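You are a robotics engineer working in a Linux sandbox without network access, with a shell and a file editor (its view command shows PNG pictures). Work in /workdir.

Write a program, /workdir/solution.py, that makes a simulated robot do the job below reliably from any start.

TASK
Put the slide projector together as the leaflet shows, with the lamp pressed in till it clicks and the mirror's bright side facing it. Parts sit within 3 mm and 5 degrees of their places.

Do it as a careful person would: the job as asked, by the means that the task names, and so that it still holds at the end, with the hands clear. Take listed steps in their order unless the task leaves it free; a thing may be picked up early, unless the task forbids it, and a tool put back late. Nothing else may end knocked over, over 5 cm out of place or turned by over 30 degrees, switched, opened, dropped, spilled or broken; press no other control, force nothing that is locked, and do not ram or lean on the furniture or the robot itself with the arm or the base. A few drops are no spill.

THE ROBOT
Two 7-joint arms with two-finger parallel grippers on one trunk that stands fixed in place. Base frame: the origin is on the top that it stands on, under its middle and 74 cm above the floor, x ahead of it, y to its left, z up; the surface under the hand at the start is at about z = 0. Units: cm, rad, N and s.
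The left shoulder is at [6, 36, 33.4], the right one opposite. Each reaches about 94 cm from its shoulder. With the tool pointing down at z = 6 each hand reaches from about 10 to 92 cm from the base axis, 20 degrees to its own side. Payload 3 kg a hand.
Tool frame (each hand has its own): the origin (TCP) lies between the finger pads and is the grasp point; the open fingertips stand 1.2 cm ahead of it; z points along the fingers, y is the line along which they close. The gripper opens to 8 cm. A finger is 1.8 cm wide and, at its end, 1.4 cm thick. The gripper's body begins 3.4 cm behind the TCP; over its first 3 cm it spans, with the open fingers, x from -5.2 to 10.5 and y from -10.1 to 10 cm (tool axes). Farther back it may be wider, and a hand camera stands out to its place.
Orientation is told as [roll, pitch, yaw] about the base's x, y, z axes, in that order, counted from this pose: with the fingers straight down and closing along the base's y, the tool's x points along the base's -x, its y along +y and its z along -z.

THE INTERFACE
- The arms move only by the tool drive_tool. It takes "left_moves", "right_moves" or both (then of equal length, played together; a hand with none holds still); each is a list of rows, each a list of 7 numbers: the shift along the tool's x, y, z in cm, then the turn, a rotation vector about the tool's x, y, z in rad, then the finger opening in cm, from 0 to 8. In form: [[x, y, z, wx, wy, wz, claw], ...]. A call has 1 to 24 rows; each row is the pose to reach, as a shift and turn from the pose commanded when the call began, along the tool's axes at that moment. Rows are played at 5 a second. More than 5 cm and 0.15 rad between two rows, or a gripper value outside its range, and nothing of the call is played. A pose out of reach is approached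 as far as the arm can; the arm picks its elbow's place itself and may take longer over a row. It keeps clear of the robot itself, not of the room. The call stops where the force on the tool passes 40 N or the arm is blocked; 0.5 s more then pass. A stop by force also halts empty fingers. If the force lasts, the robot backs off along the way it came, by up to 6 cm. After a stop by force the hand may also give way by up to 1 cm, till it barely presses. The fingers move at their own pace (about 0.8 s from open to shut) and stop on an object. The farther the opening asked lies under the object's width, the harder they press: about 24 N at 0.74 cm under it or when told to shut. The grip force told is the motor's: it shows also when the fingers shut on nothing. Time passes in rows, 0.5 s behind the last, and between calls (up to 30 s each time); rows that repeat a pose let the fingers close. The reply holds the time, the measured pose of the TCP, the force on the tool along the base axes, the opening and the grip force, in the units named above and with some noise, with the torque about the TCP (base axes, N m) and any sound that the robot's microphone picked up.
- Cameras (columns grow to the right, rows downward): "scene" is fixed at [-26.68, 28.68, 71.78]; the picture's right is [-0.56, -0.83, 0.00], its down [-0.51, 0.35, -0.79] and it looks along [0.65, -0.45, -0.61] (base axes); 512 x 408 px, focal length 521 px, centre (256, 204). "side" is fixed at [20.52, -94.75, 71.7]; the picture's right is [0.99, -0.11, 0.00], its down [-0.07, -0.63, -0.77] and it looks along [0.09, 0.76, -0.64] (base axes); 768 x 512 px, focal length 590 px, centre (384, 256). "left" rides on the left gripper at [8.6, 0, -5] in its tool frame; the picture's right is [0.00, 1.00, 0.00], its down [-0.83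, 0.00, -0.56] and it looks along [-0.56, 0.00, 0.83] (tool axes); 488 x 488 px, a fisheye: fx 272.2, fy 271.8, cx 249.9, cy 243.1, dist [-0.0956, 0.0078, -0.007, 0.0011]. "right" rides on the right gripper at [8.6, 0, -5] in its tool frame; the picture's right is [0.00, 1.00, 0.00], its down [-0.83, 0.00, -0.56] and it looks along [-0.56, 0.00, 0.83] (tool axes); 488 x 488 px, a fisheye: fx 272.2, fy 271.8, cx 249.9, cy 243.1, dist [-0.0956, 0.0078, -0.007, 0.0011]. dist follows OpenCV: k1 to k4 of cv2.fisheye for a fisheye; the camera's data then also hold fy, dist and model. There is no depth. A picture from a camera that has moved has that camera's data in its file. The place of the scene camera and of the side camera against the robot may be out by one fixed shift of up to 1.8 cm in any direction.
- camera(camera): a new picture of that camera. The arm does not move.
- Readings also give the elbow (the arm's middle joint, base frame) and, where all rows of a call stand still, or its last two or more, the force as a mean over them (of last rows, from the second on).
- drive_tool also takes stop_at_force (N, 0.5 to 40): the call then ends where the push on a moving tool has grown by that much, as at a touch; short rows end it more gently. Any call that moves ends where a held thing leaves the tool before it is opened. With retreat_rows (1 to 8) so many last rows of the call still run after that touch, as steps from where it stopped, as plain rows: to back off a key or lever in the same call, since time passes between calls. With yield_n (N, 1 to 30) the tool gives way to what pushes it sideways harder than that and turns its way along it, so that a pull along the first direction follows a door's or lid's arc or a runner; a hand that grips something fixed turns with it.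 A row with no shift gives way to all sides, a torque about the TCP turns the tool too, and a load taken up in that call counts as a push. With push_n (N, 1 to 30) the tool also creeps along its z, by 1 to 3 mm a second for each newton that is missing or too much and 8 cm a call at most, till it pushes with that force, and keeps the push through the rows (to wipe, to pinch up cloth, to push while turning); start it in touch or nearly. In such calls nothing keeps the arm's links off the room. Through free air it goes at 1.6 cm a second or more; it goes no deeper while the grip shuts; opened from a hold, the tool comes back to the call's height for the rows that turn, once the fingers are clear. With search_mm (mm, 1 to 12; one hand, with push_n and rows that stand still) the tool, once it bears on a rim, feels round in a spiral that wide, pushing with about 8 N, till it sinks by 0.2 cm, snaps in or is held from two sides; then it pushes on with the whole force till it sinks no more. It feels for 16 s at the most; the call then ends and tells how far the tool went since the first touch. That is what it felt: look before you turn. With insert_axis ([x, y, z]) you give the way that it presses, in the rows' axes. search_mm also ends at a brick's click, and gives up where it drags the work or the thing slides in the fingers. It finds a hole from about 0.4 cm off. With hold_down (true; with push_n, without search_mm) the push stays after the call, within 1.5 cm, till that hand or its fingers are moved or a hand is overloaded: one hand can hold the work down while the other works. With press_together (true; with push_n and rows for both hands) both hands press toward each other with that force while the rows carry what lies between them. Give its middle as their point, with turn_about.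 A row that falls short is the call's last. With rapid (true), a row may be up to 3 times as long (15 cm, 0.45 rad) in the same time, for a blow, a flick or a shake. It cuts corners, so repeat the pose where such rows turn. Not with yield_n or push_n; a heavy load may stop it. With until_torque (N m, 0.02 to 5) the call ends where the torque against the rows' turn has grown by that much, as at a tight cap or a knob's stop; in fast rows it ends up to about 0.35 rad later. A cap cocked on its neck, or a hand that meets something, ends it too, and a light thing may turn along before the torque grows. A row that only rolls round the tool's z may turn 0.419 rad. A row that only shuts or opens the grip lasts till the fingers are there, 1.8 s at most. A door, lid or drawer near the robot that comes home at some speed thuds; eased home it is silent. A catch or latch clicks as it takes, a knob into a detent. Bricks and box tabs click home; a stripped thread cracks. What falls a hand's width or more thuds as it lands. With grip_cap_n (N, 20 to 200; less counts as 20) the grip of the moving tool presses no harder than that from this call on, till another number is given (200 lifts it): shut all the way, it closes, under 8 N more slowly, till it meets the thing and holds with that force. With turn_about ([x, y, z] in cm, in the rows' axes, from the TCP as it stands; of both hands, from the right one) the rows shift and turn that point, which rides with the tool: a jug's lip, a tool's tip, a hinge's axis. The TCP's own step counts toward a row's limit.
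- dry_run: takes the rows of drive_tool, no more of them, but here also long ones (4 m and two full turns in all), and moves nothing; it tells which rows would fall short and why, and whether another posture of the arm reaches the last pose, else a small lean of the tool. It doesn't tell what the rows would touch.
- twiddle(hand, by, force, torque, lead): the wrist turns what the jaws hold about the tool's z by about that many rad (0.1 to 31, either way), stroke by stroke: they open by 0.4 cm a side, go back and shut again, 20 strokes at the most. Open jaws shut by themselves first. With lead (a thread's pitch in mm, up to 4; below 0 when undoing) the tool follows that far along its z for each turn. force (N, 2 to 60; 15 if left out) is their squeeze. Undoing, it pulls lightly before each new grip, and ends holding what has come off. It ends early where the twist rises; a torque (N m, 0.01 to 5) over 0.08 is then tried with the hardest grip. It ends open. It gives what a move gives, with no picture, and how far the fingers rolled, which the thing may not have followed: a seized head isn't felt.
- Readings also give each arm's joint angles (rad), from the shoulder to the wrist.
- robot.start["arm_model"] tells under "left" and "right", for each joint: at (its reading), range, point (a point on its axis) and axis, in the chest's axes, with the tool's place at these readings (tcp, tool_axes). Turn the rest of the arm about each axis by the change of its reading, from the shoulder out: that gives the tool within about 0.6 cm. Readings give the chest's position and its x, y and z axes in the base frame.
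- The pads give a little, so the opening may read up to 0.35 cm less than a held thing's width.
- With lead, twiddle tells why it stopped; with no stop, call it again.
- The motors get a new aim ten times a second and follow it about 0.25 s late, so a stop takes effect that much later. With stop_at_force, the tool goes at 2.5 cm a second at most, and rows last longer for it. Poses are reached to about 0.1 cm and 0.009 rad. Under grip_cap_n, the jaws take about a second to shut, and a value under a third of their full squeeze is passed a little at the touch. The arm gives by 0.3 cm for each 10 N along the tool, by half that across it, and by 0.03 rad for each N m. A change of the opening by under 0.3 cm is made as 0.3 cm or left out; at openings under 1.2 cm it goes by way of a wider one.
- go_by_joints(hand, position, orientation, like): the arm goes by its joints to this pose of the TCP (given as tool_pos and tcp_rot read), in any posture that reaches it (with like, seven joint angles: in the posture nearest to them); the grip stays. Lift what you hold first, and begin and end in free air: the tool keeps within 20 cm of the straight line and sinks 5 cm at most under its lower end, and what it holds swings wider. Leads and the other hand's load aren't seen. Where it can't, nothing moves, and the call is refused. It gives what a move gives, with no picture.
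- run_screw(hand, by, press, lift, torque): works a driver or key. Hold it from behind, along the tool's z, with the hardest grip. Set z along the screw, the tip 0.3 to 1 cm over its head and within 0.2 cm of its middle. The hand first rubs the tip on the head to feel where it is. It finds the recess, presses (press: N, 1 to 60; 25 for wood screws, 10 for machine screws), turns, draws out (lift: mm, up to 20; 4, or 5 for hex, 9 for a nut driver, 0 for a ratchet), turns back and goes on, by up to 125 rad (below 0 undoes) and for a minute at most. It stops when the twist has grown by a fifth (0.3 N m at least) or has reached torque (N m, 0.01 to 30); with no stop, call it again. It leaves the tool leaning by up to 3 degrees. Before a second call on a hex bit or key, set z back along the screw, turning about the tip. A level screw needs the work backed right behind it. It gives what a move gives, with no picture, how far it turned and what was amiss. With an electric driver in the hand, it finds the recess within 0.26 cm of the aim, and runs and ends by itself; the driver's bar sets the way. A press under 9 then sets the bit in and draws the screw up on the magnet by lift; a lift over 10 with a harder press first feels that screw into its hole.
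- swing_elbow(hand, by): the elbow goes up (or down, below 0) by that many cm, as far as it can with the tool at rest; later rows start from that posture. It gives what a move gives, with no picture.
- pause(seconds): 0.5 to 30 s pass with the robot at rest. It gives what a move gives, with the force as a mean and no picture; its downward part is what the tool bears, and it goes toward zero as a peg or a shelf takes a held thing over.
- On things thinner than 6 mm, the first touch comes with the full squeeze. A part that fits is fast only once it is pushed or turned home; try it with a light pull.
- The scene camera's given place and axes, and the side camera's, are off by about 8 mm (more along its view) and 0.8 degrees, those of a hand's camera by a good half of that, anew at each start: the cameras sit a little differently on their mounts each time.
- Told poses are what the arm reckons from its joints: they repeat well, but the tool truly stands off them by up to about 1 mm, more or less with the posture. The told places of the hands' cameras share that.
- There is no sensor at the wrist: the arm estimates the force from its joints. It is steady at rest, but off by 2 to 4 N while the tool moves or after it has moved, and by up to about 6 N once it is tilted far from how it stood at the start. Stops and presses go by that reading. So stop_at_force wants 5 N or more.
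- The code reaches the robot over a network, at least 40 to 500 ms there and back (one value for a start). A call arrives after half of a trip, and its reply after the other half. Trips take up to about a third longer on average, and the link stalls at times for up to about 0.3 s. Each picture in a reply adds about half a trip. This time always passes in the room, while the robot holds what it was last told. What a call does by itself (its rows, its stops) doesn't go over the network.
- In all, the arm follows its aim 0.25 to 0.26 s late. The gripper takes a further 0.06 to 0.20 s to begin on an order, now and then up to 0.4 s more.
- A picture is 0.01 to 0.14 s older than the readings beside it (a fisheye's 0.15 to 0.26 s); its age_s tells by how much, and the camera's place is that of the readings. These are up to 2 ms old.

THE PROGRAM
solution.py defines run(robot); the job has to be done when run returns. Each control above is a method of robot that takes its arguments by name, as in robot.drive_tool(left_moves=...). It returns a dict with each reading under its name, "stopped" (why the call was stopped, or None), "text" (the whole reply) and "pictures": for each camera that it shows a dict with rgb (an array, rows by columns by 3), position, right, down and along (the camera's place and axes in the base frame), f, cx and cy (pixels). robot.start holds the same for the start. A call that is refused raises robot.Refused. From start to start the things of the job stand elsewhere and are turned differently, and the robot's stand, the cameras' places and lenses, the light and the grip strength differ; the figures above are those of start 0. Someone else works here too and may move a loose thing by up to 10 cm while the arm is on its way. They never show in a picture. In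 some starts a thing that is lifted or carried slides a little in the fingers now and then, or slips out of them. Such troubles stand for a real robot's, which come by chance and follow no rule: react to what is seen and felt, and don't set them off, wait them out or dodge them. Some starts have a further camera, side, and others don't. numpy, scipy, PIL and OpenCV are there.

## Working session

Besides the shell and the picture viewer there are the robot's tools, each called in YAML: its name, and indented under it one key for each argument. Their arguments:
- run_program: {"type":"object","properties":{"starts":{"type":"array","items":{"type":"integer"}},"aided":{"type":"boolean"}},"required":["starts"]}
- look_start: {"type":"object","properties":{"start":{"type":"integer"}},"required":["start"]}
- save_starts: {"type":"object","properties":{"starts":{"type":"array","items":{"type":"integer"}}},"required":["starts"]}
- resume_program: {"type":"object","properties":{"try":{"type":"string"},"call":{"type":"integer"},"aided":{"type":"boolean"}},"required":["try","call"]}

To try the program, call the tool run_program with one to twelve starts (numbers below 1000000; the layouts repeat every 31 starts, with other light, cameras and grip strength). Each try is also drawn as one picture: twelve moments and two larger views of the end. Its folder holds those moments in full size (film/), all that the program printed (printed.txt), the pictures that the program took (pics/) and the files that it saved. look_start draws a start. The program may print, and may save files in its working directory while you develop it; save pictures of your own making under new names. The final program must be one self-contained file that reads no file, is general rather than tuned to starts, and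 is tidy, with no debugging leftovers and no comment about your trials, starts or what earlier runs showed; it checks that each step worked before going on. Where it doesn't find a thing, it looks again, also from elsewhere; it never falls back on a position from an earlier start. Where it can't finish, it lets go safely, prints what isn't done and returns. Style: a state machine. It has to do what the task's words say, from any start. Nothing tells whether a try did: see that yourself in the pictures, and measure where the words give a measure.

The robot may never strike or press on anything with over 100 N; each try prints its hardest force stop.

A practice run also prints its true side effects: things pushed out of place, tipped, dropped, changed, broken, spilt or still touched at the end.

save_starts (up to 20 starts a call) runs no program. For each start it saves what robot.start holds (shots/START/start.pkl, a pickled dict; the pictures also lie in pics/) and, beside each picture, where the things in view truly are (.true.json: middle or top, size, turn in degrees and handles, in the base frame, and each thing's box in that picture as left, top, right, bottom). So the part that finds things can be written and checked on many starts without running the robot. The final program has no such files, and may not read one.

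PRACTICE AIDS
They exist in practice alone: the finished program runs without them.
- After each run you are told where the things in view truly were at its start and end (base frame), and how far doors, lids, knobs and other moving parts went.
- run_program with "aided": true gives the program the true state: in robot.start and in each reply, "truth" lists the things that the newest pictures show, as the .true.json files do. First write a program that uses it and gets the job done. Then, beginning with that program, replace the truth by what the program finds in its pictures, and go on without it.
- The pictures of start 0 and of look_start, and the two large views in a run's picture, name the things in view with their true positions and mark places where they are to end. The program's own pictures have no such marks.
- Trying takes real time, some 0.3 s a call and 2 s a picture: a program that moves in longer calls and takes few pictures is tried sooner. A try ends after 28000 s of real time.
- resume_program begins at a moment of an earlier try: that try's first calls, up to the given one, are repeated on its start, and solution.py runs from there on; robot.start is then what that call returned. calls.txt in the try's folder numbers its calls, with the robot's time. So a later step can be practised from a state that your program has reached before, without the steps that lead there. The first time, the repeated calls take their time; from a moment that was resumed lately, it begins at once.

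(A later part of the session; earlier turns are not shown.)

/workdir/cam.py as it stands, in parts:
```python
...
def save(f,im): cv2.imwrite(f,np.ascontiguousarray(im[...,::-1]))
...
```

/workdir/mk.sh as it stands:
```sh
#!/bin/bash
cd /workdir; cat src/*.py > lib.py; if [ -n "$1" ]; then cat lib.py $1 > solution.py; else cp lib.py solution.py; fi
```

View /workdir/runs/041_start157/film.png

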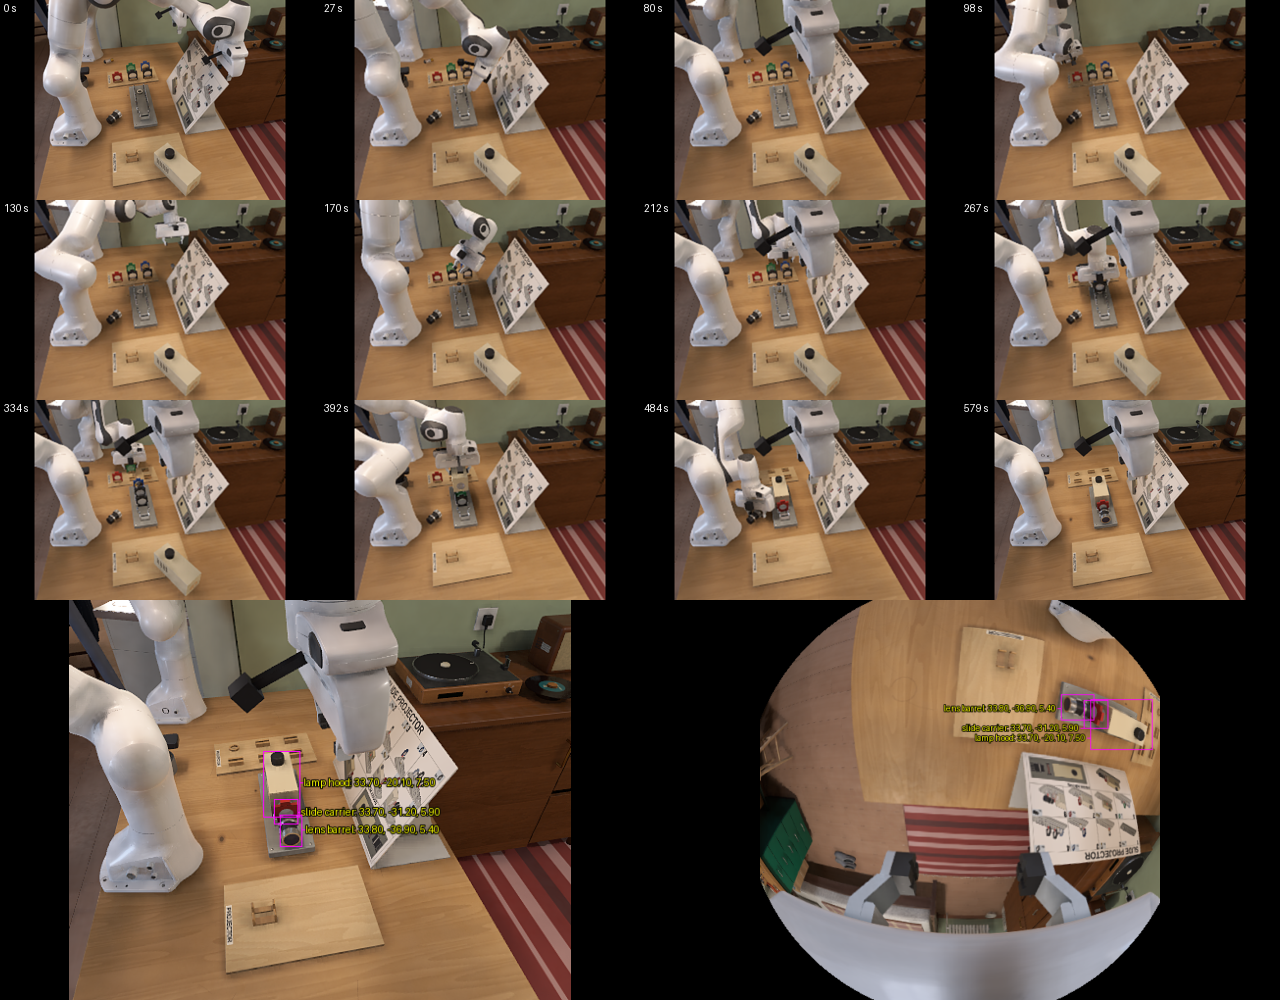

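```bash
cd /workdir/runs/041_start157; ls; ls film; ls pics | grep png | wc -l; ls pics | grep png | tail -15; head -c 1500 calls.txt; grep -n -i "click" calls.txt printed.txt | head
```

```text
calls.txt
film
film.png
pics
printed.txt
solution.py
00_0s.png
01_27s.png
02_80s.png
03_98s.png
04_130s.png
05_170s.png
06_212s.png
07_267s.png
08_334s.png
09_392s.png
10_484s.png
11_579s.png
54
274_right.png
283_right.png
294_left.png
304_left.png
308_left.png
318_left.png
323_left.png
333_left.png
337_left.png
354_right.png
364_right.png
371_right.png
377_right.png
383_right.png
386_right.png
1 0.8 s drive_tool
2 2.0 s drive_tool
3 3.5 s go_by_joints
4 5.2 s go_by_joints
5 6.8 s go_by_joints
6 7.5 s drive_tool
7 7.6 s camera
8 10.1 s go_by_joints
9 11.6 s drive_tool
10 11.6 s camera
11 13.1 s go_by_joints
12 15.0 s go_by_joints
13 16.3 s go_by_joints
14 18.0 s go_by_joints
15 18.8 s drive_tool
16 18.9 s camera
17 20.6 s go_by_joints
18 21.4 s drive_tool
19 21.4 s camera
20 27.2 s go_by_joints
21 28.0 s drive_tool
22 28.0 s camera
23 30.1 s go_by_joints
24 30.9 s drive_tool
25 30.9 s camera
26 33.7 s go_by_joints
27 34.5 s drive_tool
28 34.5 s camera
29 37.3 s go_by_joints
30 39.0 s go_by_joints
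31 40.8 s go_by_joints
32 41.6 s drive_tool
33 41.6 s camera
34 43.8 s go_by_joints
35 44.5 s drive_tool
36 44.6 s camera
37 47.2 s go_by_joints
38 48.0 s drive_tool
39 48.0 s camera
40 79.7 s go_by_joints
41 81.4 s go_by_joints
42 83.4 s go_by_joints
43 85.7 s go_by_joints
44 86.8 s go_by_joints
45 88.7 s drive_tool
46 89.5 s drive_tool
47 89.6 s camera
48 90.0 s dry_run
49 90.8 s drive_tool
50 95.7 s drive_tool
51 97.9 s drive_tool
52 99.2 s drive_tool
53 100.2 s drive_tool
54 102.0 s drive_tool
55 102.7 s drive_tool
56 102.8 s camera
57 106.0 s go_by_joints
58 107.9 s go_by_joints
59 108.6 s drive_tool
60 108.7 s camera
61 110.9 s drive_tool
62 115.6 s drive_tool
63 117.2 s drive_tool
64 121.5 s drive_tool
65 122.8 s drive_tool
66 123.8 s drive_tool
67 126.0 s drive_tool
68 127.3 s go_by_joints
69 130.2 s go_by_joints
70 131.1 s go_by_joints
71 132.7 s drive_tool
72 133.
```

```bash
cd /workdir/runs/041_start157; ls pics | grep png | tr '\n' ' '; echo; grep -n camera calls.txt | tr '\n' ';'; echo; cd /workdir; grep -n -i "click" solution.py
```

```text
000_left.png 000_right.png 000_scene.png 000_side.png 008_left.png 012_left.png 019_right.png 022_right.png 026_right.png 029_right.png 033_right.png 039_left.png 043_left.png 046_left.png 056_right.png 067_right.png 072_right.png 088_right.png 098_right.png 104_right.png 115_right.png 141_left.png 151_left.png 155_left.png 165_left.png 169_left.png 179_left.png 182_left.png 192_left.png 197_left.png 206_left.png 211_left.png 221_left.png 226_left.png 236_left.png 240_left.png 250_left.png 260_right.png 269_right.png 274_right.png 283_right.png 294_left.png 304_left.png 308_left.png 318_left.png 323_left.png 333_left.png 337_left.png 354_right.png 364_right.png 371_right.png 377_right.png 383_right.png 386_right.png 
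7:7 7.6 s camera;10:10 11.6 s camera;16:16 18.9 s camera;19:19 21.4 s camera;22:22 28.0 s camera;25:25 30.9 s camera;28:28 34.5 s camera;33:33 41.6 s camera;36:36 44.6 s camera;39:39 48.0 s camera;47:47 89.6 s camera;56:56 102.8 s camera;60:60 108.7 s camera;73:73 133.5 s camera;82:82 146.8 s camera;87:87 154.6 s camera;96:96 170.7 s camera;119:119 205.5 s camera;128:128 219.4 s camera;131:131 223.7 s camera;140:140 240.4 s camera;144:144 244.5 s camera;153:153 258.2 s camera;156:156 261.8 s camera;165:165 277.9 s camera;169:169 282.8 s camera;178:178 296.3 s camera;182:182 301.4 s camera;191:191 317.3 s camera;196:196 323.8 s camera;205:205 337.3 s camera;209:209 342.5 s camera;218:218 358.7 s camera;227:227 373.3 s camera;236:236 387.1 s camera;240:240 393.1 s camera;249:249 409.3 s camera;259:259 425.1 s camera;268:268 438.3 s camera;272:272 444.2 s camera;281:281 460.1 s camera;286:286 476.0 s camera;295:295 489.6 s camera;299:299 496.7 s camera;315:315 529.1 s camera;324:324 542.6 s camera;331:331 553.6 s camera;337:337 565.5 s camera;342:342 572.2 s camera;345:345 575.4 s camera;
1504:        self.looks, self.clicked, self.vain_searches = 0, False, 0
1841:        self.clicked = self.part.kind is LAMP and 'snap' in arm.heard
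1858:            self.clicked = self.part.kind is LAMP and 'snap' in arm.heard
1893:        return self.press if self.kind is LAMP and not self.clicked else self.advance
1896:        """Press the lamp with the shut fingertips, harder and harder, till it clicks."""
1907:        while free and not self.clicked and offset[2] > -3 and arm.force[2] - unloaded < PRESS_FORCE:
1910:            self.clicked = 'snap' in arm.heard
1914:        if not (self.clicked or home):
1915:            raise Trouble('it did not click')
```

```bash
cd /workdir/runs/041_start157/pics; python -c "
from PIL import Image
fs=['115_right.png','151_left.png','155_left.png','240_left.png']
im=Image.new('RGB',(976*1,976))
for i,f in enumerate(fs): im.paste(Image.open(f).convert('RGB'),((i%2)*488,(i//2)*488))
im.resize((1400,1400)).save('/workdir/chk157.png')"; sed -n 1885,1920p /workdir/solution.py
```

```text
        self.scene.things.remove(self.part)
        raise Trouble('it hung badly and was laid down')

    # States: checking

    def inspect(self):
        """See that the part has stayed in its place."""
        self.check_place(self.step, self.part, self.look(self.move.arm))
        return self.press if self.kind is LAMP and not self.clicked else self.advance

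    def press(self):
        """Press the lamp with the shut fingertips, harder and harder, till it clicks."""
        planner, tip = self.planner(self.part), Grasp(frame((0, 0, 4.53), -EZ, EX), 0, 0)
        options = [(*put, arm) for arm in self.arms for put in [planner.put(arm, tip, self.places(self.part))] if put]
        if not options:
            raise Trouble('no hand gets at it to press')
        _, (way, _), arm = min(options, key=lambda option: option[0])
        hover, above, contact = way.poses
        self.travel(arm, way.posture)
        arm.set_jaws(0, force=200)
        arm.drive(above, step=1.5)
        unloaded, offset, free = arm.force[2], 0.8 * EZ, True
        while free and not self.clicked and offset[2] > -3 and arm.force[2] - unloaded < PRESS_FORCE:
            offset = offset + np.r_[np.clip((contact - arm.tool)[:2, 3], -0.1, 0.1), -0.2]
            free = arm.drive(pose(offset) @ contact, step=0.5, rest=2, give=4)
            self.clicked = 'snap' in arm.heard
        home = arm.tool[2, 3] - contact[2, 3] < 0.1
        arm.drive(above, step=1)
        arm.drive(hover)
        if not (self.clicked or home):
            raise Trouble('it did not click')
        return self.advance

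    def advance(self):
        print(f'{self.kind.name}: fitted')
        self.part.fitted, self.fitted[self.step] = True, self.part
```

View /workdir/chk157.png

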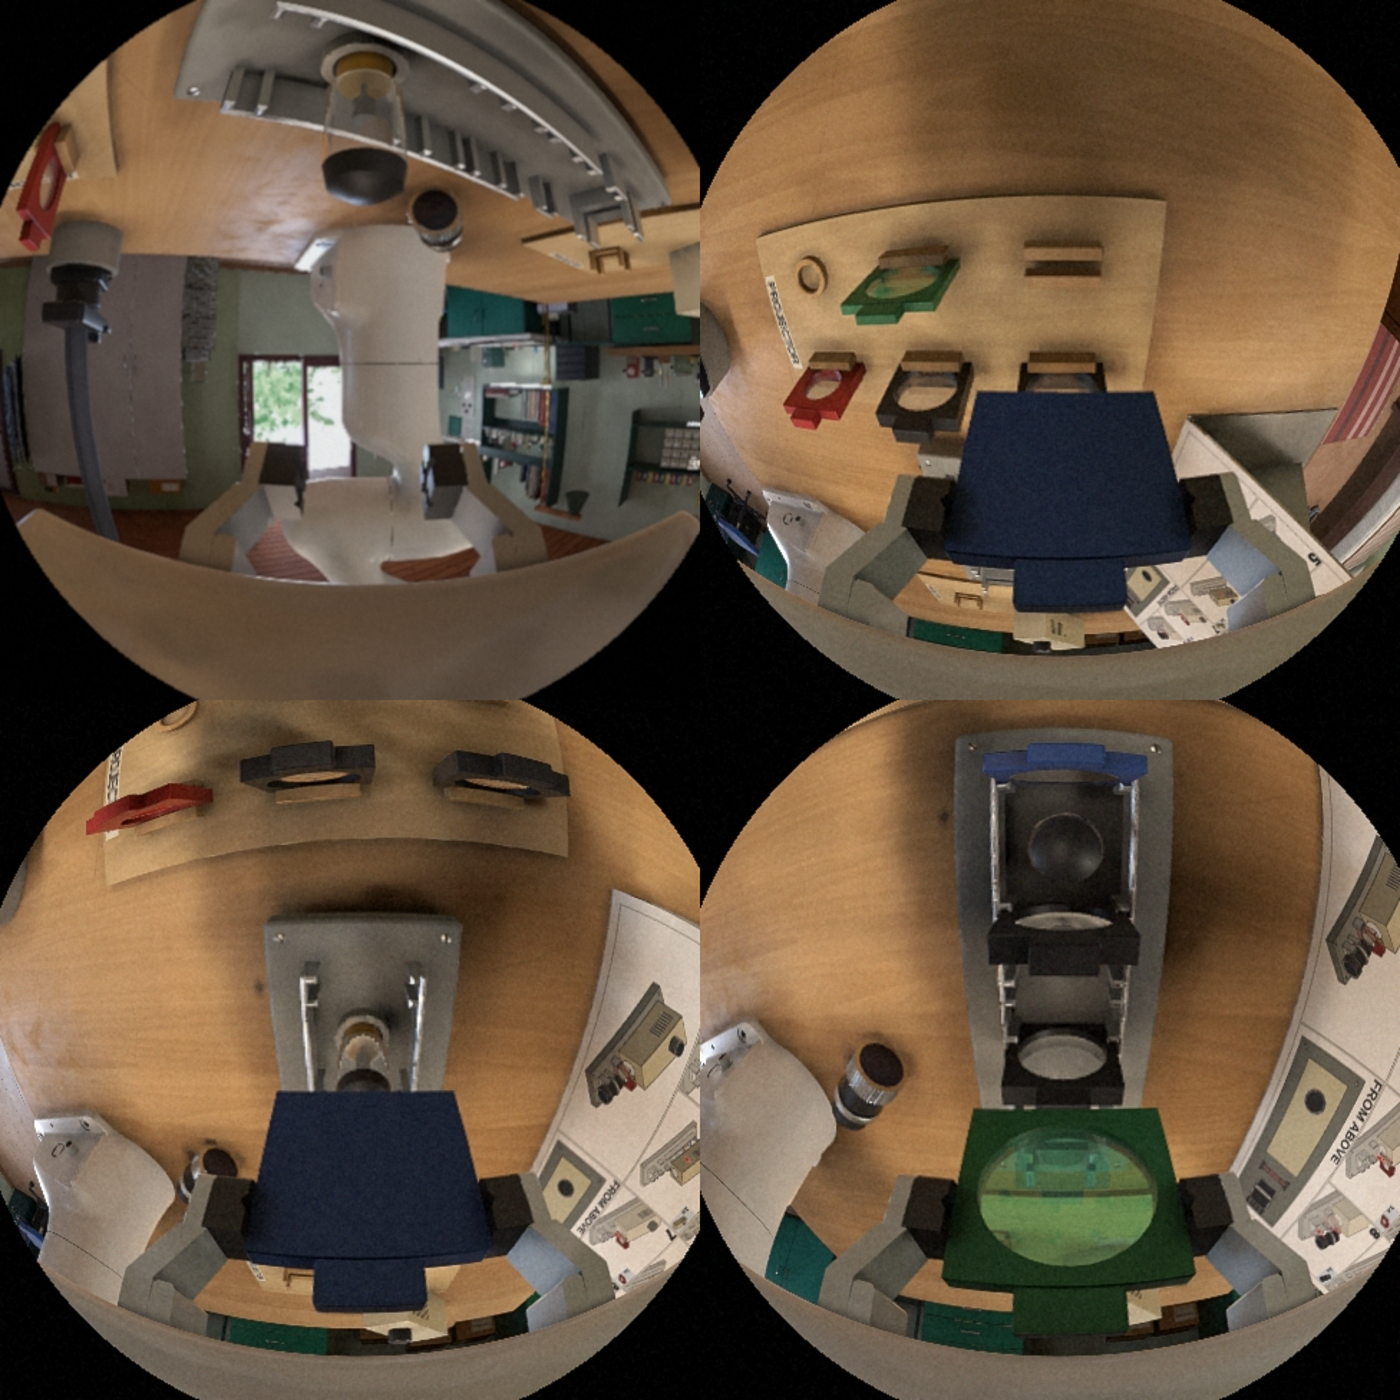

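```bash
cd /workdir; sed -n 92,120p runs/041_start157/calls.txt | tr '\n' ';'; cat > solution.py <<'E'
def run(robot):
    print(robot.start['text'][-600:])
    for cam in ('scene', 'side', 'left', 'right'):
        try:
            r = robot.camera(camera=cam)
        except robot.Refused:
            continue
        for t in r.get('truth', []):
            if 'projector lamp' in str(t):
                print(cam, str(t)[:300])
E
```

```text
92 167.1 s drive_tool;93 168.1 s drive_tool;94 169.8 s drive_tool;95 170.6 s drive_tool;96 170.7 s camera;97 173.7 s go_by_joints;98 176.2 s go_by_joints;99 178.0 s go_by_joints;100 179.9 s go_by_joints;101 181.9 s go_by_joints;102 183.2 s go_by_joints;103 185.1 s drive_tool;104 186.9 s drive_tool;105 188.5 s drive_tool;106 189.6 s drive_tool;107 190.8 s drive_tool;108 191.9 s drive_tool;109 193.1 s drive_tool;110 194.3 s drive_tool;111 195.4 s drive_tool;112 196.6 s drive_tool;113 197.8 s drive_tool;114 199.1 s drive_tool;115 200.3 s drive_tool;116 202.9 s go_by_joints;117 204.7 s drive_tool;118 205.4 s drive_tool;119 205.5 s camera;120 206.3 s dry_run;
```

resume_program:
  try: "041_start157"
  call: 113
  aided: true

```text
start 157: the program ran to its end; ended at 198 s after 4 calls; force stops 0; side effects: pj lamp is still touched; picture: runs/042_start157/film.png
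truly, at the start (base frame, cm): lamp mirror middle [40.0, 7.2, 4.3], turned -88.0 degrees; condenser lens middle [40.3, -0.8, 4.3], turned -88.0 degrees; heat filter middle [31.0, 6.8, 4.3], turned -88.0 degrees; condenser lens middle [31.3, -1.1, 4.3], turned -88.0 degrees; slide carrier middle [22.3, -1.5, 4.3], turned -88.0 degrees; lens barrel middle [19.2, -32.3, 2.1], turned 46.0 degrees; lamp hood middle [41.4, -65.9, 5.8], turned -60.0 degrees; projector lamp middle [17.0, 23.6, 1.3], turned -72.0 degrees; projector leaflet middle [60.3, -26.9, 13.3], turned -91.0 degrees; projector glass board middle [31.2, 2.8, 1.1], turned -88.0 degrees; projector bed middle [33.7, -25.0, 2.9], turned -90.0 degrees
truly, at the end (base frame, cm): lamp mirror middle [40.0, 7.2, 4.3], turned -88.0 degrees; condenser lens middle [40.3, -0.8, 4.3], turned -88.0 degrees; heat filter middle [31.0, 6.8, 4.3], turned -88.0 degrees; condenser lens middle [31.3, -1.1, 4.3], turned -88.0 degrees; slide carrier middle [22.3, -1.5, 4.3], turned -88.0 degrees; lens barrel middle [19.2, -32.3, 2.1], turned 46.0 degrees; lamp hood middle [41.4, -65.9, 5.8], turned -60.0 degrees; projector lamp middle [33.7, -16.4, 5.8], turned -67.0 degrees; projector bed middle [33.7, -25.0, 2.9], turned -90.0 degrees; projector glass board middle [31.2, 2.8, 1.1], turned -88.0 degrees; projector leaflet middle [60.3, -26.9, 13.3], turned -91.0 degrees; projector hood board middle [32.8, -56.5, 1.7], turned -90.0 degrees
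truly, parts that move: record player platter turns from 0 (shut) to 360 (open) degrees: -0 at the start, -0 to -0 on the way, -0 at the end
0.017, 2.065, -0.012, 0.595, -1.785]
left_elbow: [16.28, 16.89, 57.79]
right_tool_pos: [37.27, -64.94, 48.18]
right_tcp_rot: [0.021, -0.033, 0.084]
right_wrist_force: [0.3, -0.2, 0.8]
right_mean force: [0.31, -0.21, 0.75]
right_torque: [0.25, 0.13, -0.08]
right_grip_width: 3.51
right_grip_force: 0.2
right_joint angles: [0.321, -0.681, -0.787, 2.101, -0.429, 1.541, -0.421]
right_elbow: [-6.8, -46.41, 61.59]
left joints allow a turn about the tool's z of: [2.443, -4.363]
chest position: [-0.02, -0.02, 33.4]
chest axes: [[1.0, 0.0, 0.0002], [0.0, 1.0, -0.0001], [-0.0002, 0.0001, 1.0]]
heard: snap
scene {'name': 'projector lamp', 'centre': [33.7, -16.4, 5.8], 'size': [2.6, 2.6, 6.7], 'yaw': -67.0, 'tilt': 0, 'foot_top_z': [2.4, 9.1]}
side {'name': 'projector lamp', 'centre': [33.7, -16.4, 5.8], 'size': [2.6, 2.6, 6.7], 'yaw': -67.0, 'tilt': 0, 'foot_top_z': [2.4, 9.1]}
left {'name': 'projector lamp', 'centre': [33.7, -16.4, 5.8], 'size': [2.6, 2.6, 6.7], 'yaw': -67.0, 'tilt': 0, 'foot_top_z': [2.4, 9.1]}
right {'name': 'projector lamp', 'centre': [33.7, -16.4, 5.8], 'size': [2.6, 2.6, 6.7], 'yaw': -67.0, 'tilt': 0, 'foot_top_z': [2.4, 9.1]}
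```

```bash
cd /workdir; ./mk.sh; md5sum solution.py final_v2.py
```

```text
26dacdacbab1f4a6e9fbf104de4baf50  solution.py
26dacdacbab1f4a6e9fbf104de4baf50  final_v2.py
```

run_program:
  starts: [167,168,169,170,171,172,173,174,175,176]
  aided: false

```text
start 167: the program ran to its end; ended at 612 s after 358 calls; force stops 0; side effects: none; picture: runs/043_start167/film.png
truly, at the start (base frame, cm): lamp mirror middle [42.7, 16.5, 4.3], turned -90.0 degrees; condenser lens middle [42.7, 8.5, 4.3], turned -90.0 degrees; heat filter middle [33.7, 16.5, 4.3], turned -90.0 degrees; condenser lens middle [33.7, 8.5, 4.3], turned -90.0 degrees; slide carrier middle [24.7, 8.5, 4.3], turned -90.0 degrees; lens barrel middle [23.2, -38.9, 2.9], turned 170.0 degrees; lamp hood middle [45.5, -47.8, 5.8], turned 177.0 degrees; projector lamp middle [43.4, 22.5, 1.7], turned 53.0 degrees; projector leaflet middle [60.8, -15.0, 13.3], turned -90.0 degrees; projector glass board middle [33.7, 12.5, 1.1], turned -90.0 degrees; projector bed middle [33.7, -15.0, 2.9], turned -90.0 degrees; projector hood board middle [32.4, -46.6, 1.7], turned -80.0 degrees
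truly, at the end (base frame, cm): lamp mirror middle [33.7, -2.8, 5.9], turned -90.0 degrees; condenser lens middle [33.8, -10.2, 5.9], turned -90.0 degrees; heat filter middle [33.7, -13.7, 5.9], turned -90.0 degrees; condenser lens middle [33.7, -17.2, 5.9], turned -90.0 degrees; slide carrier middle [33.7, -21.2, 5.9], turned -90.0 degrees; lens barrel middle [33.7, -26.9, 5.4], turned -90.0 degrees; lamp hood middle [33.6, -10.1, 7.5], turned -90.0 degrees; projector lamp middle [33.7, -6.4, 5.8], turned -56.0 degrees
truly, parts that move: record player platter turns from 0 (shut) to 360 (open) degrees: -0 at the start, -0 to -0 on the way, -0 at the end
lamp: fitted
mirror: it has slipped out of the fingers
mirror: fitted
condenser: fitted
condenser: fitted
heat filter: fitted
hood: fitted
slide carrier: fitted
lens barrel: fitted
The projector is assembled.

start 168: the program ran to its end; ended at 646 s after 336 calls; force stops 0; side effects: none; picture: runs/043_start168/film.png
truly, at the start (base frame, cm): lamp mirror middle [41.9, 12.5, 4.3], turned -88.0 degrees; condenser lens middle [42.2, 4.5, 4.3], turned -88.0 degrees; heat filter middle [32.9, 12.2, 4.3], turned -88.0 degrees; condenser lens middle [33.2, 4.2, 4.3], turned -88.0 degrees; slide carrier middle [24.2, 4.0, 4.3], turned -88.0 degrees; lens barrel middle [27.1, -46.7, 2.9], turned -31.0 degrees; lamp hood middle [44.6, -50.2, 5.8], turned 171.0 degrees; projector lamp middle [44.7, 8.6, 2.1], turned -26.0 degrees; projector leaflet middle [60.1, -20.5, 13.3], turned -89.0 degrees; projector glass board middle [33.0, 8.2, 1.1], turned -88.0 degrees; projector bed middle [33.7, -20.0, 2.9], turned -90.0 degrees
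truly, at the end (base frame, cm): lamp mirror middle [33.7, -7.8, 5.9], turned -90.0 degrees; condenser lens middle [33.7, -15.2, 5.9], turned -90.0 degrees; heat filter middle [33.7, -18.7, 5.9], turned -90.0 degrees; condenser lens middle [33.7, -22.2, 5.9], turned -90.0 degrees; slide carrier middle [33.7, -26.2, 5.9], turned -90.0 degrees; lens barrel middle [33.7, -31.9, 5.4], turned -90.0 degrees; lamp hood middle [33.7, -15.1, 7.5], turned -90.0 degrees; projector lamp middle [33.7, -11.4, 5.8], turned -12.0 degrees
truly, parts that move: record player platter turns from 0 (shut) to 360 (open) degrees: -0 at the start, -0 to -0 on the way, -0 at the end
lamp: fitted
mirror: it lies otherwise than planned for
mirror: fitted
condenser: fitted
condenser: fitted
heat filter: fitted
hood: fitted
slide carrier: fitted
lens barrel: fitted
The projector is assembled.

start 169: the program ran to its end; ended at 744 s after 411 calls; force stops 0; side effects: none; picture: runs/043_start169/film.png
truly, at the start (base frame, cm): lamp mirror middle [40.7, 11.2, 4.3], turned -96.0 degrees; condenser lens middle [39.9, 3.3, 4.3], turned -96.0 degrees; heat filter middle [31.7, 12.1, 4.3], turned -96.0 degrees; condenser lens middle [30.9, 4.2, 4.3], turned -96.0 degrees; slide carrier middle [22.0, 5.1, 4.3], turned -96.0 degrees; lens barrel middle [19.1, -28.3, 2.1], turned 96.0 degrees; lamp hood middle [27.1, -47.5, 5.9], turned 71.0 degrees; projector lamp middle [46.3, -12.9, 1.3], turned -160.0 degrees; projector leaflet middle [60.8, -21.8, 13.3], turned -88.0 degrees; projector glass board middle [31.3, 8.2, 1.1], turned -96.0 degrees; projector hood board middle [33.3, -49.7, 1.7], turned -92.0 degrees; projector bed middle [33.7, -20.0, 2.9], turned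 -90.0 degrees
truly, at the end (base frame, cm): lamp mirror middle [33.7, -7.8, 5.9], turned -90.0 degrees; condenser lens middle [33.7, -15.2, 5.9], turned -90.0 degrees; heat filter middle [33.7, -18.7, 5.9], turned -90.0 degrees; condenser lens middle [33.7, -22.2, 5.9], turned -90.0 degrees; slide carrier middle [33.6, -26.2, 5.9], turned -90.0 degrees; lens barrel middle [33.7, -31.9, 5.4], turned -90.0 degrees; lamp hood middle [33.7, -15.1, 7.5], turned -90.0 degrees; projector lamp middle [33.7, -11.4, 5.8], turned -13.0 degrees
truly, parts that move: record player platter turns from 0 (shut) to 360 (open) degrees: -0 at the start, -0 to -0 on the way, -0 at the end
lamp: fitted
mirror: fitted
condenser: fitted
condenser: fitted
heat filter: fitted
hood: it has slipped out of the fingers
hood: it has slipped out of the fingers
hood: fitted
slide carrier: fitted
lens barrel: it has slipped out of the fingers
lens barrel: fitted
The projector is assembled.

start 170: the program ran to its end; ended at 840 s after 388 calls; force stops 0; side effects: none; picture: runs/043_start170/film.png
truly, at the start (base frame, cm): lamp mirror middle [32.7, 6.5, 4.3], turned -90.0 degrees; condenser lens middle [32.7, -1.5, 4.3], turned -90.0 degrees; heat filter middle [23.7, 6.5, 4.3], turned -90.0 degrees; condenser lens middle [23.7, -1.5, 4.3], turned -90.0 degrees; slide carrier middle [14.7, -1.5, 4.3], turned -90.0 degrees; lens barrel middle [34.9, -28.7, 2.1], turned -166.0 degrees; lamp hood middle [30.5, -60.8, 5.8], turned -69.0 degrees; projector lamp middle [33.2, -9.5, 1.3], turned -67.0 degrees; projector leaflet middle [51.2, -23.7, 13.3], turned -89.0 degrees; projector hood board middle [23.4, -54.7, 1.7], turned -87.0 degrees; projector bed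 middle [23.7, -25.0, 2.9], turned -90.0 degrees; projector glass board middle [23.7, 2.5, 1.1], turned -90.0 degrees
truly, at the end (base frame, cm): lamp mirror middle [23.7, -12.8, 5.9], turned -90.0 degrees; condenser lens middle [23.7, -20.2, 5.9], turned -90.0 degrees; heat filter middle [23.7, -23.7, 5.9], turned 90.0 degrees; condenser lens middle [23.7, -27.2, 5.9], turned 90.0 degrees; slide carrier middle [23.7, -31.2, 5.9], turned 90.0 degrees; lens barrel middle [23.7, -36.8, 5.4], turned -90.0 degrees; lamp hood middle [23.8, -20.1, 7.5], turned -90.0 degrees; projector lamp middle [23.7, -16.4, 5.8], turned 29.0 degrees
truly, parts that move: record player platter turns from 0 (shut) to 360 (open) degrees: -0 at the start, -0 to -0 on the way, -0 at the end
lamp: fitted
mirror: fitted
condenser: fitted
condenser: fitted
heat filter: fitted
hood: fitted
slide carrier: fitted
lens barrel: fitted
The projector is assembled.

start 171: the program ran to its end; ended at 569 s after 322 calls; force stops 0; side effects: none; picture: runs/043_start171/film.png
truly, at the start (base frame, cm): lamp mirror middle [42.7, 16.5, 4.3], turned -90.0 degrees; condenser lens middle [42.7, 8.5, 4.3], turned -90.0 degrees; heat filter middle [33.7, 16.5, 4.3], turned -90.0 degrees; condenser lens middle [33.7, 8.5, 4.3], turned -90.0 degrees; slide carrier middle [24.7, 8.5, 4.3], turned -90.0 degrees; lens barrel middle [21.4, -21.9, 2.1], turned -84.0 degrees; lamp hood middle [45.4, -51.2, 5.8], turned -50.0 degrees; projector lamp middle [19.3, 1.2, 1.3], turned -66.0 degrees; projector leaflet middle [60.2, -15.0, 13.3], turned -90.0 degrees; projector bed middle [33.7, -15.0, 2.9], turned -90.0 degrees; projector hood board middle [33.4, -45.5, 1.7],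 turned -87.0 degrees; projector glass board middle [33.7, 12.5, 1.1], turned -90.0 degrees
truly, at the end (base frame, cm): lamp mirror middle [33.7, -2.8, 5.9], turned -90.0 degrees; condenser lens middle [33.7, -10.2, 5.9], turned -90.0 degrees; heat filter middle [33.7, -13.7, 5.9], turned -90.0 degrees; condenser lens middle [33.7, -17.2, 5.9], turned -90.0 degrees; slide carrier middle [33.7, -21.2, 5.9], turned -90.0 degrees; lens barrel middle [33.7, -26.9, 5.4], turned -90.0 degrees; lamp hood middle [33.7, -10.1, 7.5], turned -90.0 degrees; projector lamp middle [33.7, -6.4, 5.8], turned -42.0 degrees
lamp: fitted
mirror: fitted
condenser: fitted
condenser: fitted
heat filter: fitted
hood: fitted
slide carrier: fitted
lens barrel: fitted
The projector is assembled.

start 172: the program ran to its end; ended at 853 s after 410 calls; force stops 0; side effects: none; picture: runs/043_start172/film.png
truly, at the start (base frame, cm): lamp mirror middle [42.7, 16.5, 4.3], turned -90.0 degrees; condenser lens middle [42.7, 8.5, 4.3], turned -90.0 degrees; heat filter middle [33.7, 16.5, 4.3], turned -90.0 degrees; condenser lens middle [33.7, 8.5, 4.3], turned -90.0 degrees; slide carrier middle [24.7, 8.5, 4.3], turned -90.0 degrees; lens barrel middle [45.1, -28.9, 2.1], turned -162.0 degrees; lamp hood middle [18.0, -19.1, 5.1], turned 96.0 degrees; projector lamp middle [38.1, 25.3, 1.3], turned 5.0 degrees; projector leaflet middle [61.1, -17.9, 13.3], turned -92.0 degrees; projector bed middle [33.7, -15.0, 2.9], turned -90.0 degrees; projector glass board middle [33.7, 12.5, 1.1], turned -90.0 degrees; projector hood board middle [31.7, -47.3, 1.7], turned -85.0 degrees
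truly, at the end (base frame, cm): lamp mirror middle [33.7, -2.8, 5.9], turned -90.0 degrees; condenser lens middle [33.7, -10.2, 5.9], turned -90.0 degrees; heat filter middle [33.7, -13.7, 5.9], turned -90.0 degrees; condenser lens middle [33.7, -17.2, 5.9], turned -90.0 degrees; slide carrier middle [24.7, 8.5, 4.3], turned -90.0 degrees; lens barrel middle [45.1, -28.9, 2.1], turned -162.0 degrees; lamp hood middle [8.2, -17.2, 3.5], turned 122.0 degrees; projector lamp middle [33.7, -6.4, 5.8], turned -87.0 degrees
lamp: the jaws missed it
lamp: fitted
mirror: fitted
condenser: fitted
condenser: fitted
heat filter: fitted
hood: it has slipped out of the fingers
hood: no grasp reaches it
hood: no grasp reaches it
hood: no grasp reaches it
hood: no grasp reaches it
hood: no grasp reaches it
hood: no grasp reaches it
hood: no grasp reaches it
hood: no grasp reaches it
hood: no grasp reaches it
hood: no grasp reaches it
hood: no grasp reaches it
hood: no grasp reaches it
hood: no grasp reaches it
hood: no grasp reaches it
hood: no grasp reaches it
hood: no grasp reaches it
hood: no grasp reaches it
hood: no grasp reaches it
hood: no grasp reaches it
hood: no grasp reaches it
hood: no grasp reaches it
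hood: no grasp reaches it
hood: no grasp reaches it
hood: no grasp reaches it
hood: no grasp reaches it
hood: no grasp reaches it
Not done: hood, slide carrier, lens barrel

start 173: the program ran to its end; ended at 758 s after 363 calls; force stops 0; side effects: none; picture: runs/043_start173/film.png
truly, at the start (base frame, cm): lamp mirror middle [42.0, 17.1, 4.3], turned -90.0 degrees; condenser lens middle [42.0, 9.1, 4.3], turned -90.0 degrees; heat filter middle [33.0, 17.1, 4.3], turned -90.0 degrees; condenser lens middle [33.0, 9.1, 4.3], turned -90.0 degrees; slide carrier middle [24.0, 9.2, 4.3], turned -90.0 degrees; lens barrel middle [19.5, -28.7, 2.1], turned -167.0 degrees; lamp hood middle [35.2, -49.4, 5.8], turned 105.0 degrees; projector lamp middle [30.3, 5.7, 2.1], turned 175.0 degrees; projector leaflet middle [60.2, -15.3, 13.3], turned -88.0 degrees; projector glass board middle [33.0, 13.1, 1.1], turned -90.0 degrees; projector bed middle [33.7, -15.0, 2.9], turned -90.0 degrees; projector hood board middle [32.1, -44.5, 1.7], turned -87.0 degrees
truly, at the end (base frame, cm): lamp mirror middle [33.7, -2.8, 5.9], turned -90.0 degrees; condenser lens middle [33.7, -10.2, 5.9], turned -90.0 degrees; heat filter middle [33.7, -13.7, 5.9], turned -90.0 degrees; condenser lens middle [33.7, -17.2, 5.9], turned -90.0 degrees; slide carrier middle [33.7, -21.2, 5.9], turned -90.0 degrees; lens barrel middle [33.7, -26.9, 5.4], turned -90.0 degrees; lamp hood middle [33.7, -10.1, 7.5], turned -90.0 degrees; projector lamp middle [33.7, -6.4, 5.8], turned -19.0 degrees
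truly, parts that move: record player platter turns from 0 (shut) to 360 (open) degrees: -0 at the start, -0 to -0 on the way, -0 at the end
lamp: fitted
mirror: fitted
condenser: fitted
condenser: fitted
heat filter: fitted
hood: fitted
slide carrier: fitted
lens barrel: the arm does not reach that grasp
lens barrel: it has slipped out of the fingers
lens barrel: fitted
The projector is assembled.

start 174: the program ran to its end; ended at 512 s after 311 calls; force stops 0; side effects: none; picture: runs/043_start174/film.png
truly, at the start (base frame, cm): lamp mirror middle [41.7, 15.3, 4.3], turned -96.0 degrees; condenser lens middle [40.8, 7.3, 4.3], turned -96.0 degrees; heat filter middle [32.7, 16.2, 4.3], turned -96.0 degrees; condenser lens middle [31.9, 8.2, 4.3], turned -96.0 degrees; slide carrier middle [22.9, 9.2, 4.3], turned -96.0 degrees; lens barrel middle [27.0, -54.0, 2.9], turned -52.0 degrees; lamp hood middle [36.9, -48.0, 5.9], turned -96.0 degrees; projector lamp middle [46.6, -7.2, 1.3], turned 5.0 degrees; projector leaflet middle [59.9, -12.5, 13.3], turned -91.0 degrees; projector bed middle [33.7, -15.0, 2.9], turned -90.0 degrees; projector glass board middle [32.3, 12.2, 1.1], turned -96.0 degrees; projector hood board middle [30.9, -47.3, 1.7], turned -96.0 degrees
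truly, at the end (base frame, cm): lamp mirror middle [33.7, -2.8, 5.9], turned -90.0 degrees; condenser lens middle [33.6, -10.2, 5.9], turned -90.0 degrees; heat filter middle [33.6, -13.7, 5.9], turned -90.0 degrees; condenser lens middle [33.6, -17.2, 5.9], turned -90.0 degrees; slide carrier middle [33.7, -21.2, 5.9], turned -90.0 degrees; lens barrel middle [33.7, -26.9, 5.4], turned -90.0 degrees; lamp hood middle [33.8, -10.1, 7.5], turned -90.0 degrees; projector lamp middle [33.7, -6.4, 5.8], turned 47.0 degrees
lamp: fitted
mirror: fitted
condenser: fitted
condenser: fitted
heat filter: fitted
hood: fitted
slide carrier: fitted
lens barrel: fitted
The projector is assembled.

start 175: the program ran to its end; ended at 646 s after 354 calls; force stops 0; side effects: none; picture: runs/043_start175/film.png
truly, at the start (base frame, cm): lamp mirror middle [41.5, 5.8, 4.3], turned -96.0 degrees; condenser lens middle [40.7, -2.2, 4.3], turned -96.0 degrees; heat filter middle [32.6, 6.7, 4.3], turned -96.0 degrees; condenser lens middle [31.8, -1.3, 4.3], turned -96.0 degrees; slide carrier middle [22.8, -0.4, 4.3], turned -96.0 degrees; lens barrel middle [18.7, -18.0, 2.1], turned 28.0 degrees; lamp hood middle [32.3, -64.2, 5.7], turned 4.0 degrees; projector lamp middle [15.6, 17.4, 1.3], turned -70.0 degrees; projector leaflet middle [61.3, -26.6, 13.3], turned -89.0 degrees; projector hood board middle [33.5, -53.0, 1.7], turned -87.0 degrees; projector bed middle [33.7, -25.0, 2.9], turned -90.0 degrees; projector glass board middle [32.2, 2.7, 1.1], turned -96.0 degrees
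truly, at the end (base frame, cm): lamp mirror middle [33.7, -12.8, 5.9], turned -90.0 degrees; condenser lens middle [33.7, -20.2, 5.9], turned -90.0 degrees; heat filter middle [33.7, -23.7, 5.9], turned -90.0 degrees; condenser lens middle [33.7, -27.2, 5.9], turned -90.0 degrees; slide carrier middle [33.7, -31.2, 5.9], turned -90.0 degrees; lens barrel middle [33.8, -36.9, 5.4], turned -90.0 degrees; lamp hood middle [33.8, -20.1, 7.5], turned -90.0 degrees
truly, parts that move: record player platter turns from 0 (shut) to 360 (open) degrees: -0 at the start, -0 to -0 on the way, -0 at the end
lamp: fitted
mirror: it lies otherwise than planned for
mirror: fitted
condenser: fitted
condenser: fitted
heat filter: fitted
hood: fitted
slide carrier: fitted
lens barrel: it has slipped out of the fingers
lens barrel: fitted
The projector is assembled.

start 176: the program ran to its end; ended at 551 s after 333 calls; force stops 0; side effects: none; picture: runs/043_start176/film.png
truly, at the start (base frame, cm): lamp mirror middle [42.7, 16.5, 4.3], turned -90.0 degrees; condenser lens middle [42.7, 8.5, 4.3], turned -90.0 degrees; heat filter middle [33.7, 16.5, 4.3], turned -90.0 degrees; condenser lens middle [33.7, 8.5, 4.3], turned -90.0 degrees; slide carrier middle [24.7, 8.5, 4.3], turned -90.0 degrees; lens barrel middle [44.6, -44.0, 2.9], turned 60.0 degrees; lamp hood middle [41.6, -56.1, 5.8], turned -175.0 degrees; projector lamp middle [20.8, -14.6, 1.3], turned -160.0 degrees; projector leaflet middle [60.2, -15.6, 13.3], turned -90.0 degrees; projector hood board middle [31.7, -46.8, 1.7], turned -100.0 degrees; projector bed middle [33.7, -15.0, 2.9], turned -90.0 degrees; record player platter middle [98.5, 36.0, 12.7], turned to -0.0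 degrees (shut 0.0, open 360.0)
truly, at the end (base frame, cm): lamp mirror middle [33.7, -2.8, 5.9], turned -90.0 degrees; condenser lens middle [33.7, -10.2, 5.9], turned -90.0 degrees; heat filter middle [33.7, -13.7, 5.9], turned -90.0 degrees; condenser lens middle [33.7, -17.2, 5.9], turned -90.0 degrees; slide carrier middle [33.7, -21.2, 5.9], turned -90.0 degrees; lens barrel middle [33.7, -26.9, 5.4], turned -90.0 degrees; lamp hood middle [33.7, -10.1, 7.5], turned -90.0 degrees; projector lamp middle [33.7, -6.4, 5.8], turned -18.0 degrees
truly, parts that move: record player platter turns from 0 (shut) to 360 (open) degrees: -0 at the start, -0 to -0 on the way, -0 at the end
lamp: it has slipped out of the fingers
lamp: fitted
mirror: fitted
condenser: fitted
condenser: fitted
heat filter: fitted
hood: fitted
slide carrier: fitted
lens barrel: fitted
The projector is assembled.
```

```bash
cd /workdir; md5sum solution.py final_v2.py; ls src; wc -l src/*; ls runs/043_start172/pics | grep png | tr '\n' ' '; echo; grep camera runs/043_start172/calls.txt | tr '\n' ';'
```

```text
26dacdacbab1f4a6e9fbf104de4baf50  solution.py
26dacdacbab1f4a6e9fbf104de4baf50  final_v2.py
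00_head.py
10_kin.py
20_vision.py
25_things.py
28_scene.py
30_arm.py
35_plan.py
40_job.py
   174 src/00_head.py
   122 src/10_kin.py
   372 src/20_vision.py
   216 src/25_things.py
   141 src/28_scene.py
   295 src/30_arm.py
   154 src/35_plan.py
   495 src/40_job.py
  1969 total
000_left.png 000_right.png 000_scene.png 000_side.png 007_left.png 010_left.png 016_right.png 020_right.png 024_right.png 027_right.png 031_right.png 039_left.png 043_left.png 047_left.png 052_left.png 065_left.png 069_left.png 074_left.png 085_left.png 090_left.png 097_left.png 104_left.png 110_left.png 120_left.png 124_left.png 134_left.png 138_left.png 149_left.png 152_left.png 162_left.png 167_left.png 177_left.png 180_left.png 190_left.png 202_right.png 212_right.png 215_right.png 225_right.png 234_left.png 249_right.png 252_right.png 256_right.png 261_left.png 265_left.png 272_right.png 279_left.png 286_right.png 289_right.png 292_right.png 299_left.png 305_right.png 309_right.png 312_right.png 317_left.png 321_left.png 325_left.png 330_right.png 336_left.png 339_left.png 342_left.png 348_right.png 351_right.png 356_left.png 359_left.png 363_left.png 369_right.png 372_right.png 376_right.png 379_right.png 382_right.png 385_right.png 388_right.png 392_right.png 395_right.png 398_right.png 401_right.png 404_right.png 408_right.png 411_right.png 414_right.png 417_right.png 420_right.png 423_right.png 427_right.png 430_right.png 433_right.png 436_right.png 439_right.png 442_right.png 446_right.png 449_right.png 452_right.png 455_right.png 
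6 7.5 s camera;9 10.7 s camera;14 17.0 s camera;17 19.6 s camera;20 25.7 s camera;23 28.6 s camera;26 32.2 s camera;33 41.8 s camera;36 44.7 s camera;39 49.1 s camera;43 84.0 s camera;54 102.1 s camera;57 107.5 s camera;61 113.0 s camera;70 127.3 s camera;74 134.2 s camera;80 145.8 s camera;86 155.1 s camera;91 161.9 s camera;100 176.1 s camera;103 181.1 s camera;112 197.6 s camera;116 201.8 s camera;125 218.1 s camera;128 221.8 s camera;137 238.1 s camera;141 242.7 s camera;150 256.8 s camera;153 260.9 s camera;162 277.2 s camera;173 296.2 s camera;182 310.1 s camera;185 314.4 s camera;194 331.2 s camera;202 345.4 s camera;216 371.3 s camera;219 376.9 s camera;222 385.7 s camera;227 396.0 s camera;230 407.2 s camera;237 419.7 s camera;243 434.0 s camera;249 452.3 s camera;252 459.5 s camera;255 469.0 s camera;261 482.2 s camera;267 499.5 s camera;270 506.6 s camera;273 516.3 s camera;278 528.0 s camera;281 536.8 s camera;285 543.9 s camera;290 558.1 s camera;295 566.8 s camera;298 575.8 s camera;301 581.0 s camera;306 594.7 s camera;309 599.9 s camera;314 612.7 s camera;317 623.3 s camera;320 629.1 s camera;326 648.5 s camera;329 653.7 s camera;332 662.5 s camera;335 668.4 s camera;338 677.6 s camera;341 683.1 s camera;344 691.8 s camera;347 697.4 s camera;350 706.6 s camera;353 711.9 s camera;356 720.6 s camera;359 726.6 s camera;362 735.7 s camera;365 741.1 s camera;368 750.2 s camera;371 756.0 s camera;374 765.1 s camera;377 770.7 s camera;380 779.5 s camera;383 785.6 s camera;386 795.0 s camera;389 800.4 s camera;392 809.4 s camera;395 815.3 s camera;398 824.0 s camera;401 829.3 s camera;404 837.7 s camera;407 843.2 s camera;
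```

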